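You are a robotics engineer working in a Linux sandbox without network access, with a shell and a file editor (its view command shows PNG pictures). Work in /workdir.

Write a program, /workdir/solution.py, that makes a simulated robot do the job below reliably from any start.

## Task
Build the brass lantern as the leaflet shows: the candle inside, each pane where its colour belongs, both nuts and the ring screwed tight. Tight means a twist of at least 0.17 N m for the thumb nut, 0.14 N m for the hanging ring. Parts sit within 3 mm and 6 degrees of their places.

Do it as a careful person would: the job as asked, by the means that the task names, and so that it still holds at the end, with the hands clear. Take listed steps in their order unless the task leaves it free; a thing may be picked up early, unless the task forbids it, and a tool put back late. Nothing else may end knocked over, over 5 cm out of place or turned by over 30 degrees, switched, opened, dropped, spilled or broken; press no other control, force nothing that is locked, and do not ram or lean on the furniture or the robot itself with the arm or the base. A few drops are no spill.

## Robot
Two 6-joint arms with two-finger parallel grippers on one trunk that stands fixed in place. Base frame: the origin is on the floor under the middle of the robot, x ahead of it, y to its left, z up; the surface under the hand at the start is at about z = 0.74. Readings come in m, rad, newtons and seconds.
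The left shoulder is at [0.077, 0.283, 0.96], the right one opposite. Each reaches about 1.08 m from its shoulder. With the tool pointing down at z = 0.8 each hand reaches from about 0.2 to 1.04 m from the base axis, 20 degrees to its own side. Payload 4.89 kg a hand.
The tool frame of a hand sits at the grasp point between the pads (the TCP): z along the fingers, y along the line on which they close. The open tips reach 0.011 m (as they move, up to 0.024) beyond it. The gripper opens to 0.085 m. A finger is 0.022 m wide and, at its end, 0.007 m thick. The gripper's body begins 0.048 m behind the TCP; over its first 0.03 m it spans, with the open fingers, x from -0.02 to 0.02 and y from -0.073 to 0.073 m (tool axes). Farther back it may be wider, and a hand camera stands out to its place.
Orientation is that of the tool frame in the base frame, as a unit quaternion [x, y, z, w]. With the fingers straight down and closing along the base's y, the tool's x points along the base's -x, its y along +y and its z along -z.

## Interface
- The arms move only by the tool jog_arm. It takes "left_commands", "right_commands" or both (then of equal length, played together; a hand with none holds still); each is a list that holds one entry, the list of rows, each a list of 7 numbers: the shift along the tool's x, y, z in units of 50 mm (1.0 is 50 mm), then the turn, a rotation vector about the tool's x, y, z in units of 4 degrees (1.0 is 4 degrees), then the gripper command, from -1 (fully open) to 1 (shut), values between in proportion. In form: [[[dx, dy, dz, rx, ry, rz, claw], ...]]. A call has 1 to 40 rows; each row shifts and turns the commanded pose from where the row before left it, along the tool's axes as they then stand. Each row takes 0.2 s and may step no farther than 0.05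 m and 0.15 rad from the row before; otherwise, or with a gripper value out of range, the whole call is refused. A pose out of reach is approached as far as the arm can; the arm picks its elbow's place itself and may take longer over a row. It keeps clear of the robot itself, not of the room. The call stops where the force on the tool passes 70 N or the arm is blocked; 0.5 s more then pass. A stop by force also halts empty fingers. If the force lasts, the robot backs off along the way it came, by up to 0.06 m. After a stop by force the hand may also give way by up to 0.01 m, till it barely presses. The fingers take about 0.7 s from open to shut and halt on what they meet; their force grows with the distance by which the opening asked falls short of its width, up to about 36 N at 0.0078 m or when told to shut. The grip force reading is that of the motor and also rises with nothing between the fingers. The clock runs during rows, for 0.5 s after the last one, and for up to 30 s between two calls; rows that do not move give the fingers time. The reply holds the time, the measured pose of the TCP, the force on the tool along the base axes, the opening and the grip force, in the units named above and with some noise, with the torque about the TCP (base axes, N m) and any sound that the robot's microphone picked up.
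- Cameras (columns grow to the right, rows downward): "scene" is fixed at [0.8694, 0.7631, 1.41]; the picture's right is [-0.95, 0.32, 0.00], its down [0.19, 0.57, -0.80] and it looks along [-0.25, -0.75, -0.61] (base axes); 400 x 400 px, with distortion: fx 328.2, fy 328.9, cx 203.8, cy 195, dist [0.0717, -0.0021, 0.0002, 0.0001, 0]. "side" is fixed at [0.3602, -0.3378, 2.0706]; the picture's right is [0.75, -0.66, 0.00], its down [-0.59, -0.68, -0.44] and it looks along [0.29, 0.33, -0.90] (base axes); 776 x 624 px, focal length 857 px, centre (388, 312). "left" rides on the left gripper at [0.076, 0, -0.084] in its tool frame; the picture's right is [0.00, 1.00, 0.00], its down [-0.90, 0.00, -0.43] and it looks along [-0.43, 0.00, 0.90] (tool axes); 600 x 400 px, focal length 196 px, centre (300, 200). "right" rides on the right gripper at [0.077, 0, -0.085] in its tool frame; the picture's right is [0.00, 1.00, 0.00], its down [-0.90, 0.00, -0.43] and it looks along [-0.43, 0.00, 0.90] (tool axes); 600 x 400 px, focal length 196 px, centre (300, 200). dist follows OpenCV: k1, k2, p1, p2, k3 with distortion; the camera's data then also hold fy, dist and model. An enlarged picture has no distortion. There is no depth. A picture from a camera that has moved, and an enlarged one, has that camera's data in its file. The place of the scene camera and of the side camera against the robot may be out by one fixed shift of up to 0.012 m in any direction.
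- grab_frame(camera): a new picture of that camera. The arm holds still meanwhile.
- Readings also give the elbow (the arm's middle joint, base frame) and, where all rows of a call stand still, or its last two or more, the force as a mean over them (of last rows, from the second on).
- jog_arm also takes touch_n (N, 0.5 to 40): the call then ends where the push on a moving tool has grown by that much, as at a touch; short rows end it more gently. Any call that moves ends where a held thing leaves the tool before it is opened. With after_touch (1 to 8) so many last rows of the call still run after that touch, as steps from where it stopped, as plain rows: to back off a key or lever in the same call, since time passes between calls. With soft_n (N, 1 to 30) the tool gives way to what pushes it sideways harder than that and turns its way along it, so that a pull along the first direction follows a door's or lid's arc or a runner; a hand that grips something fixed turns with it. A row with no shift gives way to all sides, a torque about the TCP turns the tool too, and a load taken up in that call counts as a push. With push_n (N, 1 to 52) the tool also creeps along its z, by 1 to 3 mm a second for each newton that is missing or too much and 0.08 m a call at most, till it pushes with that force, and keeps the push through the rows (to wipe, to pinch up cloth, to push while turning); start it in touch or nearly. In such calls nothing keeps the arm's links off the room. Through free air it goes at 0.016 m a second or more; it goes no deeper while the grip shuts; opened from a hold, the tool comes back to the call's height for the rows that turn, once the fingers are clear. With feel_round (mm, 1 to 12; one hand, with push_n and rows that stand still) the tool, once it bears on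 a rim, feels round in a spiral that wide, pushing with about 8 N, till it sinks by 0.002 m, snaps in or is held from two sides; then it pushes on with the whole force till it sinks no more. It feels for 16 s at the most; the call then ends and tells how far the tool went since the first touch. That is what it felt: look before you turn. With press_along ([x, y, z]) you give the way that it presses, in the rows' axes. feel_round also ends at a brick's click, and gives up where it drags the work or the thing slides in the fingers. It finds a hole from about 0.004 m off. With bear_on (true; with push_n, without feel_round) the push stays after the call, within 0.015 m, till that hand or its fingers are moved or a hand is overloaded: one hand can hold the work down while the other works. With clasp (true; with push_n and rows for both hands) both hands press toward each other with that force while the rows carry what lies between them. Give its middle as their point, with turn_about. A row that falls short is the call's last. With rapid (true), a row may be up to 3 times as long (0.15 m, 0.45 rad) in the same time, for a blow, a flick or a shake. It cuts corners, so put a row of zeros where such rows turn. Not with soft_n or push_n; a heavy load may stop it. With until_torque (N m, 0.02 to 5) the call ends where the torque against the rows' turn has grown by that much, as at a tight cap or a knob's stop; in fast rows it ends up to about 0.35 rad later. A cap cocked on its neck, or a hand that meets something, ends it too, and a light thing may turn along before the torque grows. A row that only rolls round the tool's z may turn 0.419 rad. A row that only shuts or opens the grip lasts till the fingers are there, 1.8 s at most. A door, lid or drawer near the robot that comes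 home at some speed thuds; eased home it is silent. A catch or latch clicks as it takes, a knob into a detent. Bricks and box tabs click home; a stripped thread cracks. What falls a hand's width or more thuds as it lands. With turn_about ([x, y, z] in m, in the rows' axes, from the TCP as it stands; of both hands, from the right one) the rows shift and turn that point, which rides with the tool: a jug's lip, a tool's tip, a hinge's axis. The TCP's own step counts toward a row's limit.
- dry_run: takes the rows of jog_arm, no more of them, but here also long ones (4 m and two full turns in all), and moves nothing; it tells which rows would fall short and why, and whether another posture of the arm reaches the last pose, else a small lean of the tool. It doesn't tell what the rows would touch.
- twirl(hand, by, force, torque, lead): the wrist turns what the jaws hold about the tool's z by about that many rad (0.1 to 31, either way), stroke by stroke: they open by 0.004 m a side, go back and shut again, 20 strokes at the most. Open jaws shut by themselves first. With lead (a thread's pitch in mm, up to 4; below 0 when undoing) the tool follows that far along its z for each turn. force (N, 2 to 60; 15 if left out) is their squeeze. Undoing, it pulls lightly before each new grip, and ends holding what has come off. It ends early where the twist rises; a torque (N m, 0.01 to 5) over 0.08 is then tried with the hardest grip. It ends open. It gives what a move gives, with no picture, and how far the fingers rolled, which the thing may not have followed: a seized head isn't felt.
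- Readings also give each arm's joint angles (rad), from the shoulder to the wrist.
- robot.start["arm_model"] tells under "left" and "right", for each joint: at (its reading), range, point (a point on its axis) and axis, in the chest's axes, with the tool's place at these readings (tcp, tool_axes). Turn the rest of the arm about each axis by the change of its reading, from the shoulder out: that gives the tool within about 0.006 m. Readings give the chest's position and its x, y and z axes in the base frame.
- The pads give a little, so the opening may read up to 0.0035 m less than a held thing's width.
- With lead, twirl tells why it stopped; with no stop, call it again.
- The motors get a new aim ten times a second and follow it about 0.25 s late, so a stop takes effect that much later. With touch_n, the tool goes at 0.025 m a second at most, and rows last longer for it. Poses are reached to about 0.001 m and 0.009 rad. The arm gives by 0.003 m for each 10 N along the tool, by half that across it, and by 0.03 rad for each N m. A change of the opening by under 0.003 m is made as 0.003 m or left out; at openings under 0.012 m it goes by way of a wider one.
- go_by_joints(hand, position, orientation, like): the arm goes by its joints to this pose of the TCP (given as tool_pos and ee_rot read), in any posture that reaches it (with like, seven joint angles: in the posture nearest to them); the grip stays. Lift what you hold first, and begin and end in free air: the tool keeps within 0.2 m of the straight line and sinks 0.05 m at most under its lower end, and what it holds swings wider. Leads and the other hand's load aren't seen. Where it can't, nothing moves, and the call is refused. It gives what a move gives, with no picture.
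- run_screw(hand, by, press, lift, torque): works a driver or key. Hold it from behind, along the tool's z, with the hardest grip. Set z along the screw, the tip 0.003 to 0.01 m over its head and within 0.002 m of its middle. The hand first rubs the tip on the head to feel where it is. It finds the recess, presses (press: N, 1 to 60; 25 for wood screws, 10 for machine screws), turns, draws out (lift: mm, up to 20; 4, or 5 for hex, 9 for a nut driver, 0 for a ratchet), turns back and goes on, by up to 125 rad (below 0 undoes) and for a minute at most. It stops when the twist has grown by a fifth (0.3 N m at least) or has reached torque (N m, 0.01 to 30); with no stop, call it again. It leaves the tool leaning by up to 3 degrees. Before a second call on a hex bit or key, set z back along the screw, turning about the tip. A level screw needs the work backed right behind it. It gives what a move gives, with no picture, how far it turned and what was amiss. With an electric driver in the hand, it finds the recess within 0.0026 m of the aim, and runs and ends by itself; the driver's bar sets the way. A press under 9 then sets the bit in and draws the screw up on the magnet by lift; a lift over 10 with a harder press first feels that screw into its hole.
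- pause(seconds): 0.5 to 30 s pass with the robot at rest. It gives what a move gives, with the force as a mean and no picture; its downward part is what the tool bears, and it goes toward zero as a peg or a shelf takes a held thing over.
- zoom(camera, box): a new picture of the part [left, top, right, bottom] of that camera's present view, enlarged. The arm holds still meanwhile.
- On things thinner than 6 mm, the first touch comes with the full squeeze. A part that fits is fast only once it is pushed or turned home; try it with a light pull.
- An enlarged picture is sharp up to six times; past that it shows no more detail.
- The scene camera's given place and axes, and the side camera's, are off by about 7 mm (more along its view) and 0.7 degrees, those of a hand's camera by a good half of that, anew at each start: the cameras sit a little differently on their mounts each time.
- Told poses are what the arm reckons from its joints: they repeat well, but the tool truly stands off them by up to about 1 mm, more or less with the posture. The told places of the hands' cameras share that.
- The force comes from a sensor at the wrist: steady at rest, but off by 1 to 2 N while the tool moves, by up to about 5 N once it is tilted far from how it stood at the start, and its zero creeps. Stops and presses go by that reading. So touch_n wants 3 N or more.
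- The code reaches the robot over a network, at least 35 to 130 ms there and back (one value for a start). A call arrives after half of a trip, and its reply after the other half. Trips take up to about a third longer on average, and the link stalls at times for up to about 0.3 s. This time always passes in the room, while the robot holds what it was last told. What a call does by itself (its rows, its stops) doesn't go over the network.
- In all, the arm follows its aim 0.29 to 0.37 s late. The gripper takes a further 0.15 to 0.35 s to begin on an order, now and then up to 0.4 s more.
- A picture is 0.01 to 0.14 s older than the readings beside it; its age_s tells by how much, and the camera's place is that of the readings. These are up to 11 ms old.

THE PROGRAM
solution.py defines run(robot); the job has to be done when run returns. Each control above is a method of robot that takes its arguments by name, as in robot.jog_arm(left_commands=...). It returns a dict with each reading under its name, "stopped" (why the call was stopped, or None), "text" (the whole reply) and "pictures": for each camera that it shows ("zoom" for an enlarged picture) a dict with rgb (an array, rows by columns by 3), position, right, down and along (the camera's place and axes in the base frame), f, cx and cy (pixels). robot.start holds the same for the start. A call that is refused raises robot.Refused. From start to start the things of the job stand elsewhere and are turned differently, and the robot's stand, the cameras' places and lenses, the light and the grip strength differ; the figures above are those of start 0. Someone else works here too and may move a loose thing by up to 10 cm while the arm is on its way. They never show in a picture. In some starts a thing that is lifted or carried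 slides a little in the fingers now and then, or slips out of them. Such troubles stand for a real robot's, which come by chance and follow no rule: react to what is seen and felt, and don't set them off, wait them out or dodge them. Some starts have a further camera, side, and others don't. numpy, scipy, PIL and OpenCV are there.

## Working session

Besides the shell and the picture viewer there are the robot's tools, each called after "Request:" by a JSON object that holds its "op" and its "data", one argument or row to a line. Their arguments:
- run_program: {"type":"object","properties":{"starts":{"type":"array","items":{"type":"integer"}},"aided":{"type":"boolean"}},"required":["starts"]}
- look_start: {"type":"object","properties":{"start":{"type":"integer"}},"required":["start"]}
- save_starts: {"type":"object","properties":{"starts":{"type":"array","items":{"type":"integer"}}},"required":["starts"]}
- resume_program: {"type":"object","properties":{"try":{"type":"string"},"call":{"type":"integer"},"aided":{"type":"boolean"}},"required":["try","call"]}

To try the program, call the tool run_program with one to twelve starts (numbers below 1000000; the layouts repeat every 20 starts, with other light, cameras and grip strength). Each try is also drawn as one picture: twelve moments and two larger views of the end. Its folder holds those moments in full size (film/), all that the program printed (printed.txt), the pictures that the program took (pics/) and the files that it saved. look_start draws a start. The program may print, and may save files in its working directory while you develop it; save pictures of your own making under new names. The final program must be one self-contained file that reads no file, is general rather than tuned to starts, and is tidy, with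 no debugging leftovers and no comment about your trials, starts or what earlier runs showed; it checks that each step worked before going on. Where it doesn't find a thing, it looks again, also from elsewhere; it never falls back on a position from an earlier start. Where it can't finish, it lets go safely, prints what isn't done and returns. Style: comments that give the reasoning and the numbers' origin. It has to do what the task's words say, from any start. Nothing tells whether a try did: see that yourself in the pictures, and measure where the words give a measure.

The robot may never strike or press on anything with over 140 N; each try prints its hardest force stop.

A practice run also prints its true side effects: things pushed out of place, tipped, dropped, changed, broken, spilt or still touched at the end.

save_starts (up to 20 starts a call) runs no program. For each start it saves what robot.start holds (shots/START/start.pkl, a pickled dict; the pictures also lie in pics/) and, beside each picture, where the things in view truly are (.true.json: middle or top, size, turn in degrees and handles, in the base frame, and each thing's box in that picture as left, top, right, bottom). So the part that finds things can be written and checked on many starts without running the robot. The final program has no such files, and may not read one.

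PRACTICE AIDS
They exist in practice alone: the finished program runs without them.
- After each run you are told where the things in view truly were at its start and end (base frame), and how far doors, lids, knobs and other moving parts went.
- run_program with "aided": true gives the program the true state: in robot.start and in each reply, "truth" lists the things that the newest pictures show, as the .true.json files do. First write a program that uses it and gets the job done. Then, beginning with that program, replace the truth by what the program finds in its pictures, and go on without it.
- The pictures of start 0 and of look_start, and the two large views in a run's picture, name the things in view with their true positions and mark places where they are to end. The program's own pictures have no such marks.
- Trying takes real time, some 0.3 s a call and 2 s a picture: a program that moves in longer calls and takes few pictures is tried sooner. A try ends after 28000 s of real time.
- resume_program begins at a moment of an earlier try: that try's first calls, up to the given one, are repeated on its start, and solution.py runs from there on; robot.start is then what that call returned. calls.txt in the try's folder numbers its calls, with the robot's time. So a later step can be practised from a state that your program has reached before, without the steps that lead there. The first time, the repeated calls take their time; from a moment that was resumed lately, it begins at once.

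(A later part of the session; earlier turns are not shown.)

```bash
cd /workdir && sed -n 1290,1728p solution.py
```

```text
            if hand.thing and not (hand.thing.kind in keep and hand.thing.upright):
                self.set_down(hand)
                hand.park()

    # ---- finding the things

    def survey(self, ahead, yaw):
        """Finds all things."""
        views = []
        for hand in self.hands:
            if not hand.thing:
                hand.open(FULL_OPEN)
                for x, y in STATIONS:
                    hand.travel(hand.drawn_in(hanging((x + ahead, hand.sign * y + 0.05, CRUISE), yaw)))
                    views.append(hand.look())
                # Leaning forward, the camera faces the glass, which shows little colour from above.
                hand.travel(hanging((0.52, hand.sign * 0.28, CRUISE), 0, np.radians(-30)))
                views.append(hand.look())
                hand.park()
        self.find_lantern(views)
        if any(hand.thing for hand in self.hands):
            return
        survey, known, kinds = Survey(views), [self.lantern, *self.fitted()], [t.kind for t in self.wanted]
        survey.hide(*known)
        count = len(known)
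        # Large things first, as they hide small ones. Nothing small is wider than 66 mm.
        survey.find([kind for kind in kinds if kind is roof], known)
        survey.find([rack, rack], known)
        if pane in kinds:
            # Once the work has begun, a pane may have fallen and lean beside its slot, so more is asked.
            survey.find_panes(known, 0.58 if self.loose else 0.4)
        for colour in GLASS:
            missing = sum(t.colour == colour for t in self.wanted) - sum(t.colour == colour for t in known[count:])
            for _ in range(missing):
                # It may lie on a rack, so only the other panes are blanked.
                whole = Survey(views)
                whole.hide(*(t for t in known if t.kind is pane))
                whole.find_fallen(colour, known)
                survey.hide(known[-1])
        survey.find([kind for kind in kinds if kind in (candle, nut, ring)], known, widest=0.066)
        self.loose, self.clutter, self.inland = known[count:], survey.clutter(), survey.inland

    def find_lantern(self, views):
        """The frame is looked for where it was, and else all over the table."""
        if self.lantern:
            quality, T = settle(views, self.lantern.kind, self.lantern.pose, outlines(self.fitted()))
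        if not self.lantern or quality < 0.45:
            found = []
            # The two cameras may disagree till they are calibrated, so each one's pictures are also tried alone.
            for some in (views, *([v for v in views if v.hand is hand] for hand in self.hands)):
                if some and not found:
                    Survey(some).find([self.lantern.kind if self.lantern else frame], found)
            if not found:
                raise Trouble("the frame was not found")
            self.lantern = self.lantern or found[0]
            _, T = best_side(views, self.lantern.kind.shape, found[0].pose)
            T = min((T @ turn for turn in frame.turns), key=lambda U: norm(U - self.lantern.pose))
        self.lantern.pose = T
        for hand in [] if self.calibrated else self.hands[::-1]:
            views = []
            for yaw in np.radians([-80, 0, 80]):
                # The fingertips stay 8 cm over the studs.
                (hand.go if views else hand.travel)(hand.drawn_in(hanging((*T[:2, 3], 0.98), yaw)))
                views.append(hand.look(self.lantern.corners))
            hand.park()
            quality, self.lantern.pose = calibrate(hand, views, self.lantern.pose)
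            if quality < 0.7:
                raise Trouble(f"the {hand.side} camera's pictures of the frame do not agree")
        self.calibrated = True

    def locate(self, thing, hand, tool):
        """Corrects a thing's pose by a close picture from the given pose of the tool, and gives the picture."""
        self.other(hand).park()
        hand.travel(hand.drawn_in(tool))
        view, others = hand.look(thing.corners), outlines(self.things(but=thing))
        if thing.kind is pane and thing.pose[2, 2] > 0.999:
            # It may lean in its slot by 3 degrees; the fingers will straighten it about its foot.
            quality, T = follow([view], PANE, thing.pose, (3, 3, 0, 2, 0, 3), others, thing.pose)
            T = flat(*T[:3, 3], yaw_of(T))
        else:
            quality, T = settle([view], thing.kind, thing.pose, others)
        if quality < 0.4:
            raise Trouble(f"the {thing} is not where it was")
        thing.pose = T
        return view

    # ---- taking a part

    def fetch(self, parts, places):
        """Takes one of these alike parts with a hand that can put it in, and moves its place to the head
        of the list. Where that can't be done yet, it stands the part up or moves it to a better spot."""
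        kind = parts[0].kind

        def into(*places):
            return lambda hand, G, points: min(self.placing(hand, kind, G, place, points)[0] for place in places)

        if not parts[0].upright:
            return self.stand_up(parts[0], into(*places) if kind is pane else None)
        ways = {(part, i): self.choose(part, into(place))
                for part in parts if part.upright for i, place in enumerate(places)}
        # Of two alike parts, each gets the place that leaves the best way for the other.
        plans = [[pair for pair in zip(parts, order) if pair in ways] for order in permutations(range(len(places)))]
        pairs = min(plans, key=lambda plan: sum(ways[pair][0] for pair in plan))
        part, i = min(pairs, key=lambda pair: ways[pair][0])
        _, hand, _, G = ways[part, i]
        if hand:
            places.insert(0, places.pop(i))
            if kind is roof:
                # The roof will hide the frame from this hand's camera, so it looks first, from the same pose.
                _, place = self.placing(hand, kind, G, places[0], self.obstacles(but=part))
                self.locate(self.lantern, hand, raised(self.lantern.pose @ place @ G, kind.entry + HOVER))
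            self.pick(part, into(places[0]))
        elif kind is pane:
            raise Trouble(f"no hand can both take the {part} and put it in")
        else:
            spot = self.free_spot(part)
            hand, G = self.pick(part, lambda hand, G, points: self.setting(hand, kind, G, spot, points)[0])
            _, part.pose = self.setting(hand, kind, G, spot, self.obstacles())
            self.set_down(hand)

    def pick(self, thing, onward):
        """Takes a thing in the way that best suits what is then to be done, and gives the hand and its
        grasp. Where the close look leaves less than 8 mm of room, the way is chosen once more."""
        for _ in range(2):
            _, hand, turn, G = self.choose(thing, onward)
            if not hand:
                raise Trouble(f"no hand can get at the {thing}")
            thing.pose = thing.pose @ turn
            up = uphill((thing.pose @ G)[:3, 1])
            hand.open(thing.width + APPROACH)
            self.locate(thing, hand, shifted(thing.pose @ G, 0.055 * up))
            if hand.clearance(thing.pose @ G, thing.width + APPROACH, self.obstacles(but=thing)) > 0.008:
                break
        hand.creep(shifted(thing.pose @ G, 0.025 * up), thing.pose @ G)
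        hand.shut(thing.width)
        self.loose.remove(thing)
        hand.thing, hand.held = thing, inv(G)
        # Gently till a pane is out of its slot, so as not to drag the rack along.
        hand.go(shifted(hand.aim, 0.025 * up), step=0.008, rest=0)
        hand.rise()
        return hand, G

    def set_down(self, hand):
        """A held thing's pose tells where it is to be set down; unless changed, that is where it came from."""
        thing = hand.thing
        hand.travel(raised(thing.pose @ inv(hand.held), 0.025))
        if not hand.move(raised(hand.aim, -0.035), step=0.002, rest=0, touch_n=4):
            raise Trouble(f"the {thing} did not meet the table")
        hand.let_go(thing.width + APPROACH)
        self.loose.append(thing)
        hand.rise()

    def stand_up(self, thing, then=None):
        """One hand takes a lying thing across its foot and the other takes it from that hand by its top.
        That hand stands it on the table, unless the cost of something else to be done with it is given."""
        kind, spot = thing.kind, self.free_spot(thing)

        def onward(hand, G, points):
            taker = self.other(hand)
            cost, _, K = meeting(hand, taker, thing, G)
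            return cost + (then(taker, K, points) if then else self.setting(taker, kind, K, spot, points)[0])

        giver, G = self.pick(thing, onward)
        taker = self.other(giver)
        _, T, K = meeting(giver, taker, thing, G)
        giver.travel(T @ G)
        own = giver.look(apply(T, kind.shape.corners))
        quality, T = follow([own], kind.shape, own.tool @ giver.held, ON_ROUND, (), own.tool, own.tool[:3, ::2].T)
        giver.held = inv(own.tool) @ T
        taker.open(kind.grip[0] + APPROACH)
        taker.travel(backed(T @ K, 0.12))
        try:
            taker.go(backed(T @ K, 0.05))
            view, fingers = taker.look(apply(T, kind.shape.corners)), [(own.gripper, own.tool)]
            quality, M = follow([view], kind.shape, T, (3, 3, 3, 1, 1, 1), fingers, axes=view.camera[:3, :2].T)
            if quality < 0.35:
                raise Trouble(f"the {taker.side} hand does not see the {thing} in the other")
            taker.creep(backed(M @ K, 0.03), M @ K)
            taker.shut(kind.grip[0])
        except Trouble:
            taker.open(kind.grip[0] + APPROACH)
            taker.go(backed(taker.aim, 0.08), step=0.02)
            raise
        giver.let_go(thing.width + APPROACH)
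        _, thing.pose = self.setting(taker, kind, K, spot, self.obstacles())
        taker.thing, taker.held = thing, inv(K)
        giver.go(backed(giver.aim, 0.07), step=0.02, rest=0)
        giver.park()
        if not then:
            self.set_down(taker)

    # ---- putting it in

    def add(self, kind, colour, places):
        """Puts such a part into one of the places, and strikes that place off the list."""
        name = Thing(kind, None, colour)
        for _ in range(4):
            if any(hand.thing for hand in self.hands):
                break
            parts = [t for t in self.loose if str(t) == str(name)][:len(places)]
            if len(parts) < len(places) and self.lowered:
                # What is neither on the table nor in a hand may be in its place after all.
                if any(self.sits(hand, *self.lowered, kind.thread) for hand in self.hands):
                    return self.record(places)
            if not parts:
                raise Trouble(f"no {name} was found")
            self.fetch(parts, places)
        for hand in self.hands:
            for i, place in enumerate(places if hand.thing else []):
                cost, place = self.placing(hand, kind, inv(hand.held), place, self.obstacles())
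                if cost < NO_WAY:
                    places.insert(0, places.pop(i))
                    self.put_in(hand, place)
                    return self.record(places)
        raise Trouble(f"the {name} can't be brought to its place")

    def record(self, places):
        """Notes that the part last lowered is in the first of the places."""
        (part, place), self.lowered = self.lowered, None
        del places[0], self.wanted[0]
        if part.kind is roof:
            self.lantern.kind = roofed_frame
        else:
            self.built[part] = place
        self.slack = part if part.kind.thread else None

    def over(self, hand, place, height):
        """The tool's pose that holds the part this high over its place."""
        return raised(self.lantern.pose @ place, height) @ inv(hand.held)

    def height(self, hand, place):
        return (hand.pose @ hand.held - self.lantern.pose @ place)[2, 3]

    def put_in(self, hand, place):
        part, watcher = hand.thing, self.other(hand)
        kind, hover = part.kind, part.kind.entry + HOVER
        # Fast till the part is 15 mm over the lantern's top; the second hand comes only after the first.
        clear = self.lantern.corners[:, 2].max() + 0.015 - (TABLE + place[2, 3])
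        hand.travel(hand.drawn_in(self.over(hand, place, clear)))
        goal = self.over(hand, place, hover)
        watcher.open(FULL_OPEN)
        watcher.travel(self.watch_post(watcher, Thing(kind, goal @ hand.held), goal))
        self.lowered = (part, place)
        if hand.move(raised(goal, 0.01), goal, step=0.005, touch_n=4):
            # The part may have slid down in the fingers; the pictures will tell.
            hand.go(raised(hand.aim, HOVER))
        for _ in range(3):
            self.line_up(hand, place, hover)
            if self.lower(hand, place):
                break
            hand.go(raised(hand.aim, hover - self.height(hand, place)), step=0.01)
        else:
            raise Trouble(f"the {part} does not go in")
        hand.let_go(kind.grip[0] + RELEASE)
        hand.rise()
        if not (self.seen(watcher, part, place, kind.thread) or self.sits(hand, part, place, kind.thread)):
            raise Trouble(f"the {part} is not seen in its place")

    def line_up(self, hand, place, hover):
        """Corrects the hand till the part hangs over its place. Poses are reached only to about
        1 mm, so what is left under 0.8 mm is made good on the way down."""
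        for _ in range(3):
            self.measure(hand)
            goal = self.over(hand, place, hover)
            miss = inv(goal @ hand.held) @ hand.aim @ hand.held
            if norm(miss[:2, 3]) < 0.0008 and norm(rotvec(miss)) < 0.012 and miss[2, 3] > -0.003:
                return
            hand.go(raised(goal, 0.01), step=0.012, rest=0)
            hand.creep(goal)

    def measure(self, hand):
        """Finds the lantern as the working hand sees it, and how the part sits in the fingers. The
        watching hand's picture gives the depth."""
        kind, T = hand.thing.kind, hand.aim @ hand.held
        corners = apply(T, kind.shape.corners)
        around = T[:3, 3] + 0.04 * np.array([[1, 1, 0], [1, -1, 0], [-1, 1, 0], [-1, -1, 0], [0, 0, -1]])
        own = hand.look(np.vstack([corners, around]))
        T, fingers = own.tool @ hand.held, [(own.gripper, own.tool)]
        hiding = outlines(self.fitted()) + [(kind.shape, T)] + fingers
        if kind is not roof:
            quality, F = follow([own], self.lantern.kind.shape, self.lantern.pose, (2, 2, 0, 0, 0, 1), hiding)
            if quality < 0.35:
                raise Trouble("the lantern is not where it was")
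            self.lantern.pose = F
        side = self.watch(self.other(hand), corners, hiding)
        hiding = outlines([self.lantern, *self.fitted()]) + fingers
        slack = ON_ROUND if kind is roof else ON_FLATS
        quality, M = follow([own, side], kind.shape, T, slack, hiding, own.tool, own.tool[:3, ::2].T)
        if quality < 0.3:
            raise Trouble(f"the {hand.thing} is not seen in the fingers")
        hand.held = inv(own.tool) @ M

    def watch(self, watcher, points, hiding):
        """A close picture of these points. Each arm's told pose may be a millimetre out, so the
        camera's pose is taken from a picture of the whole lantern."""
        view = watcher.look(self.lantern.corners)
        quality, F = follow([view], self.lantern.kind.shape, self.lantern.pose, (1, 1, 1, 0.1, 0.1, 0.2), hiding)
        if quality < 0.35:
            raise Trouble("the lantern is not where it was")
        view = watcher.look(points)
        view.tool = self.lantern.pose @ inv(F) @ view.tool
        return view

    def lower(self, hand, place):
        """Feels the part down: gently into the groove or onto the stud, faster along it, gently home.
        Tells whether it came to rest nearer to its seat than to the rim, and within 8 mm of it."""
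        kind = hand.thing.kind
        hand.go(self.over(hand, place, kind.entry + HOVER - 0.001), rest=0)
        stages = [(kind.entry - 0.005, 0.002, 5), (0.008, 0.005, 8)] if kind is pane else []
        for height, step, touch in stages + [(kind.thread - 0.005, 0.002, 5)]:
            if hand.move(self.over(hand, place, height), step=step, rest=0, touch_n=touch):
                break
        if self.height(hand, place) > kind.thread + 0.002:
            # A chamfer guides it in, but only under a push that makes the arm give sideways.
            hand.move(raised(hand.aim, kind.thread - 0.005 - self.height(hand, place)), step=0.002, rest=0, touch_n=10)
        return abs(self.height(hand, place) - kind.thread) < min((kind.entry - kind.thread) / 2, 0.008)

    def seen(self, watcher, part, place, height):
        """Whether the watching hand's picture, which is good to 1 mm, shows the part at this height over
        its place: within the task's 3 mm, or 1.5 mm once it is screwed down."""
        shape, others = part.kind.shape, [t for t in self.things(but=part) if t is not self.lantern]
        T = raised(self.lantern.pose @ place, height)
        view = self.watch(watcher, apply(T, shape.corners), outlines(others) + [(shape, T)])
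        others = outlines([self.lantern, *others])
        quality, M = follow([view], shape, T, (0.3, 0.3, 3, 0, 0, 0), others, axes=[UP])
        if (M - T)[2, 3] < -0.002:
            # Nothing sinks below its seat: the outline has caught other edges, so the seat itself is tested.
            M = fit([view], shape, T, (0.3, 0.3, 0.3, 0, 0, 0), others=others, reaches=(2, 2))
            quality = likeness([view], shape, M, others)
        return quality > 0.3 and (M - T)[2, 3] < (0.0015 if part is self.slack else 0.003)

    def sits(self, watcher, part, place, height):
        """As seen, for a hand that has yet to go and look."""
        worker = self.other(watcher)
        worker.park()
        watcher.open(FULL_OPEN)
        watcher.travel(self.watch_post(watcher, Thing(part.kind, self.lantern.pose @ place), worker.aim))
        return self.seen(watcher, part, place, height)

    # ---- screwing

    def screw(self):
        """Screws the slack part tight, and checks that it has gone all the way down."""
        part = self.slack
        kind = part.kind
        hand, G, start, stroke = self.turning(part)
        hand.open(kind.clear)
        start = inv(self.lantern.pose) @ start
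        self.find_turn(hand, raised(self.lantern.pose @ start @ flat(0, 0, 0, -stroke / 2) @ G, 0.05))
        twist = self.tighten(hand, G, self.lantern.pose @ start, stroke)
        hand.open(kind.clear)
        self.find_turn(hand, raised(hand.aim, 0.05))
        if not any(self.sits(watcher, part, self.built[part], 0) for watcher in (self.other(hand), hand)):
            raise Trouble(f"the {part} is tight but not seen down on its seat")
        self.twists[part], self.slack = twist, None

    def find_turn(self, hand, tool):
        """Finds the lantern afresh, as turning may shift it, and the way that the slack part faces."""
        part = self.slack
        view = self.locate(self.lantern, hand, tool)
        if not part.kind.round:
            others, shape = outlines(self.things(but=part)), part.kind.shape
            guesses = [raised(T, h) for T in spun(part.pose, shape, range(0, 180, 6)) for h in (0, part.kind.thread)]
            T = match([view], shape, guesses, 0.002, others=others)
            T = fit([view], shape, T, (1, 1, 3, 0, 0, 5), others=others)
            if likeness([view], shape, T, others) < 0.3:
                raise Trouble(f"the {part} is not seen on its stud")
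            self.built[part] = self.built[part] @ flat(0, 0, 0, yaw_of(inv(part.pose) @ T))
            self.fitted()

    def tighten(self, hand, G, start, stroke):
        """Fast strokes till the part meets its seat, then small steps, as a stop by torque makes the
        wrist spring back. Ends when three steps have met enough twist. If the pads slip before that, the
        grip can do no more: 20 steps (1.4 rad) then do, or 40 if none was tight. Gives the greatest twist."""
        part = self.slack
        kind = part.kind
        row = ROW if G[2, 2] < -0.999 else ROW / 2      # only a pure roll may pass 0.15 rad a row

        def turn(a, b, sink=0.0, **options):
            """From angle a to b of the stroke; the fingers bear down by `sink`, so that the thread catches.
            Tells whether the twist has stopped the hand."""
            angles = np.linspace(a, b, int(abs(b - a) / row - 0.01) + 2)[1:]
            stopped = hand.play([raised(start @ flat(0, 0, 0, -c) @ G, -sink) for c in angles], **options)
            if stopped and "torque" not in stopped:
                raise Trouble(f"the {hand.side} hand was stopped: {stopped}")
            return bool(stopped)

        def regrip(a, b):
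            hand.open(kind.clear)
            turn(a, b)
            hand.trim(hand.pose)
            hand.shut(kind.grip[0])
            return b

        hand.go(hand.drawn_in(raised(start @ G, 0.05)))
        hand.creep(hand.drawn_in(raised(start @ G, 0.025)), start @ G)
        # In a leaning hand the sensor's zero changes by 0.1 N m along a stroke, so open fingers read it first.
        marks, zeros = np.linspace(0, stroke, 13), [hand.twist]
        for a, b in zip(marks, marks[1:]):
            turn(a, b)
            zeros.append(hand.twist)
        zero = np.polynomial.Polynomial.fit(marks, zeros, 3)
        angle = regrip(stroke, yaw_of(inv(part.pose) @ start) % kind.period)
        left, careful, twists = 2 * np.pi * (kind.thread / PITCH + 4), 2, []
        while left > 0:
            before = angle
            if careful:
                angle = min(angle + 0.07, stroke)
                turn(before, angle, 0.0007)
                twist = hand.twist - zero(angle)
                if twist < kind.tight / 2:
                    careful -= 1
                else:
                    twists.append(twist)
                    enough = sum(t > kind.tight + SPARE_TWIST for t in twists) == 3 or twist > 2 * kind.tight
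                    if enough or len(twists) >= (20 if max(twists) > kind.tight else 40):
                        return max(twists)
            else:
                seated = turn(before, stroke, 0.0007, until_torque=0.1)
                careful, twists = (5, twists) if seated else (0, [])
                angle = np.pi + wrap(yaw_of(start) - yaw_of(hand.aim @ inv(G)) - np.pi + 0.2) - 0.2
            # A small step counts as a quarter of a radian, so that pads which only slip end the loop too.
            left -= max(angle - before, 0.25)
            if angle > stroke - 0.02:
                angle = regrip(angle, angle % kind.period)
        raise Trouble(f"the {part} turns without getting tight")


def run(robot):
    job = Job(robot)
    try:
        job.build()
    except job.troubles as trouble:
        print(f"Giving up, because {trouble}.")
        try:
            job.withdraw()
        except job.troubles as trouble:
            print(f"The hands are not clear, because {trouble}.")
    job.report()
```

```bash
cd /workdir && for s in 455515 477705 433327 499909 466622; do echo == $s; grep grab_frame runs/028_start$s/calls.txt | awk '{printf "%s(%s) ",$1,$2}'; echo; done; ls runs/028_start455515/pics | head -12; cat tools/m.py
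```

```text
== 455515
6(10.1) 8(12.4) 10(15.1) 12(17.3) 14(19.4) 17(24.2) 19(26.6) 21(29.4) 23(31.8) 25(34.0) 244(517.8) 246(520.2) 248(523.1) 250(525.4) 252(527.6) 256(534.0) 258(536.6) 260(539.5) 262(541.5) 264(543.8) 
== 477705
6(10.2) 8(12.5) 10(15.4) 12(17.8) 14(20.1) 17(24.9) 19(27.2) 21(30.1) 23(32.2) 25(34.6) 247(517.1) 249(519.6) 251(522.6) 253(524.9) 255(527.2) 259(533.6) 261(536.1) 263(539.1) 265(541.4) 267(543.7) 
== 433327
6(10.8) 8(12.9) 10(15.7) 12(17.9) 14(20.0) 17(24.4) 19(26.7) 21(29.5) 23(31.6) 25(33.8) 443(873.0) 445(875.3) 447(878.1) 449(880.0) 451(881.9) 455(888.0) 457(890.3) 459(893.2) 461(895.4) 463(897.5) 
== 499909
6(10.1) 8(12.6) 10(15.5) 12(17.8) 14(20.1) 17(24.7) 19(27.2) 21(30.1) 23(32.2) 25(34.5) 215(446.3) 217(448.6) 219(451.3) 221(453.6) 223(455.9) 227(462.1) 229(464.4) 231(467.2) 233(469.3) 235(471.8) 
== 466622
6(10.1) 8(12.4) 10(14.9) 12(17.0) 14(19.1) 17(23.7) 19(25.8) 21(28.3) 23(30.2) 25(32.3) 431(847.6) 433(849.7) 435(852.2) 437(854.3) 439(856.4) 443(862.8) 445(865.1) 447(867.8) 449(869.7) 451(872.0) 
000_left.json
000_left.png
000_right.json
000_right.png
000_scene.json
000_scene.png
000_side.json
000_side.png
007_left.json
007_left.png
010_left.json
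010_left.png
import sys,cv2,numpy as np
# usage: m.py out cols scale files...
out,cols,sc=sys.argv[1],int(sys.argv[2]),float(sys.argv[3])
ims=[]
for f in sys.argv[4:]:
    im=cv2.imread(f)
    if im is None: print('missing',f); continue
    if ims: 
        h,w=ims[0].shape[:2]; k=min(h/im.shape[0],w/im.shape[1]); im=cv2.resize(im,None,fx=k,fy=k,interpolation=cv2.INTER_AREA if k<1 else cv2.INTER_CUBIC); o=np.zeros((h,w,3),np.uint8); im=im[:h,:w]; o[:im.shape[0],:im.shape[1]]=im; im=o
    else: im=cv2.resize(im,None,fx=sc,fy=sc,interpolation=cv2.INTER_AREA if sc<1 else cv2.INTER_CUBIC)
    cv2.putText(im,f.split('/')[-1][:-4],(4,14),0,0.5,(0,255,255),1)
    ims.append(im)
while len(ims)%cols: ims.append(np.zeros_like(ims[0]))
cv2.imwrite(out,np.vstack([np.hstack(ims[i:i+cols]) for i in range(0,len(ims),cols)]))
```

```bash
cd /workdir && sed -n 228,246p runs/028_start455515/calls.txt; ls runs/028_start455515/pics/*.png | awk -F/ '{print $4}' | tr '\n' ' ' | cut -c1-2600; echo; sed -n 230,248p runs/028_start477705/calls.txt; ls runs/028_start477705/pics/*.png | awk -F/ '{print $4}' | tr '\n' ' ' | cut -c1-2000
```

```text
228 474.5 s jog_arm
229 476.4 s jog_arm
230 476.6 s zoom
231 477.0 s zoom
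232 488.0 s jog_arm
233 492.0 s jog_arm
234 497.4 s jog_arm
235 497.5 s zoom
236 501.1 s jog_arm
237 502.7 s jog_arm
238 504.3 s jog_arm
239 510.4 s jog_arm
240 511.8 s jog_arm
241 514.1 s jog_arm
242 515.9 s jog_arm
243 517.7 s jog_arm
244 517.8 s grab_frame
245 520.1 s jog_arm
246 520.2 s grab_frame
000_left.png 000_right.png 000_scene.png 000_side.png 007_left.png 010_left.png 012_left.png 015_left.png 017_left.png 021_right.png 023_right.png 026_right.png 028_right.png 030_right.png 035_zoom.png 037_zoom.png 040_zoom.png 044_zoom.png 046_zoom.png 049_zoom.png 054_zoom.png 066_zoom.png 067_zoom.png 068_zoom.png 074_zoom.png 075_zoom.png 080_zoom.png 090_zoom.png 091_zoom.png 093_zoom.png 101_zoom.png 102_zoom.png 107_zoom.png 117_zoom.png 118_zoom.png 119_zoom.png 127_zoom.png 128_zoom.png 133_zoom.png 142_zoom.png 143_zoom.png 144_zoom.png 152_zoom.png 153_zoom.png 158_zoom.png 169_zoom.png 170_zoom.png 171_zoom.png 174_zoom.png 175_zoom.png 176_zoom.png 184_zoom.png 185_zoom.png 190_zoom.png 200_zoom.png 201_zoom.png 202_zoom.png 205_zoom.png 206_zoom.png 207_zoom.png 215_zoom.png 216_zoom.png 220_zoom.png 230_zoom.png 231_zoom.png 232_zoom.png 235_zoom.png 236_zoom.png 237_zoom.png 245_zoom.png 246_zoom.png 249_zoom.png 253_zoom.png 261_zoom.png 262_zoom.png 263_zoom.png 269_zoom.png 270_zoom.png 274_zoom.png 284_left.png 286_left.png 288_left.png 290_left.png 293_left.png 297_right.png 299_right.png 301_right.png 303_right.png 305_right.png 310_zoom.png 318_zoom.png 319_zoom.png 320_zoom.png 323_zoom.png 325_zoom.png 326_zoom.png 331_zoom.png 332_zoom.png 335_zoom.png 394_zoom.png 397_zoom.png 398_zoom.png 402_zoom.png 411_zoom.png 412_zoom.png 413_zoom.png 416_zoom.png 417_zoom.png 418_zoom.png 421_zoom.png 422_zoom.png 423_zoom.png 429_zoom.png 430_zoom.png 434_zoom.png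 490_zoom.png 493_zoom.png 494_zoom.png 499_zoom.png 505_zoom.png 509_zoom.png 523_zoom.png 532_zoom.png 533_zoom.png 534_zoom.png 539_zoom.png 540_zoom.png 545_zoom.png 591_zoom.png 594_zoom.png 595_zoom.png 

230 478.9 s jog_arm
231 480.3 s jog_arm
232 482.3 s jog_arm
233 482.4 s zoom
234 483.1 s zoom
235 486.3 s jog_arm
236 489.9 s jog_arm
237 494.6 s jog_arm
238 494.7 s zoom
239 498.5 s jog_arm
240 500.9 s jog_arm
241 502.3 s jog_arm
242 508.5 s jog_arm
243 509.9 s jog_arm
244 513.3 s jog_arm
245 515.1 s jog_arm
246 517.0 s jog_arm
247 517.1 s grab_frame
248 519.5 s jog_arm
000_left.png 000_right.png 000_scene.png 000_side.png 007_left.png 010_left.png 012_left.png 015_left.png 017_left.png 021_right.png 023_right.png 026_right.png 028_right.png 030_right.png 035_zoom.png 037_zoom.png 040_zoom.png 044_zoom.png 046_zoom.png 049_zoom.png 054_zoom.png 066_zoom.png 067_zoom.png 068_zoom.png 074_zoom.png 075_zoom.png 080_zoom.png 090_zoom.png 091_zoom.png 092_zoom.png 101_zoom.png 102_zoom.png 107_zoom.png 117_zoom.png 118_zoom.png 119_zoom.png 123_zoom.png 124_zoom.png 125_zoom.png 133_zoom.png 134_zoom.png 139_zoom.png 149_zoom.png 150_zoom.png 151_zoom.png 154_zoom.png 155_zoom.png 156_zoom.png 164_zoom.png 165_zoom.png 170_zoom.png 180_zoom.png 181_zoom.png 182_zoom.png 190_zoom.png 191_zoom.png 196_zoom.png 206_zoom.png 207_zoom.png 208_zoom.png 216_zoom.png 217_zoom.png 221_zoom.png 231_zoom.png 232_zoom.png 233_zoom.png 237_zoom.png 238_zoom.png 239_zoom.png 246_zoom.png 247_zoom.png 251_zoom.png 254_zoom.png 264_zoom.png 265_zoom.png 266_zoom.png 271_zoom.png 272_zoom.png 276_zoom.png 286_left.png 288_left.png 290_left.png 292_left.png 295_left.png 299_right.png 301_right.png 303_right.png 305_right.png 307_right.png 312_zoom.png 320_zoom.png 321_zoom.png 322_zoom.png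 328_zoom.png 329_zoom.png 333_zoom.png 387_zoom.png 392_zoom.png 393_zoom.png 397_zoom.png 406_zoom.png 407_zoom.png 408_zoom.png 411_zoom.png 412_zoom.png 413_zoom.png 418_zoom.png 419_zoom.png 422_zoom.png 483_zoom.png 486_zoom.png 487_zoom.png 492_zoom.png 498_zoom.png 502_zoom.png 516_zoom.png 525_zoom.png 526_zoom.png 527_zoom.png 532_zoom.png 533_zoom.png 537_zoom.png 584_zoom.png 587_zoom.png 588_zoom.png 
```

```bash
cd /workdir && A=runs/028_start455515/pics; B=runs/028_start477705/pics; python tools/m.py /tmp/v1.png 3 0.6 $A/274_zoom.png $A/007_left.png $A/284_left.png $A/310_zoom.png $A/015_left.png $A/290_left.png $B/276_zoom.png $B/012_left.png $B/290_left.png $B/312_zoom.png $B/015_left.png $B/292_left.png; python -c "
import cv2; print(cv2.imread('/tmp/v1.png').shape)"
```

```text
(960, 1080, 3)
```

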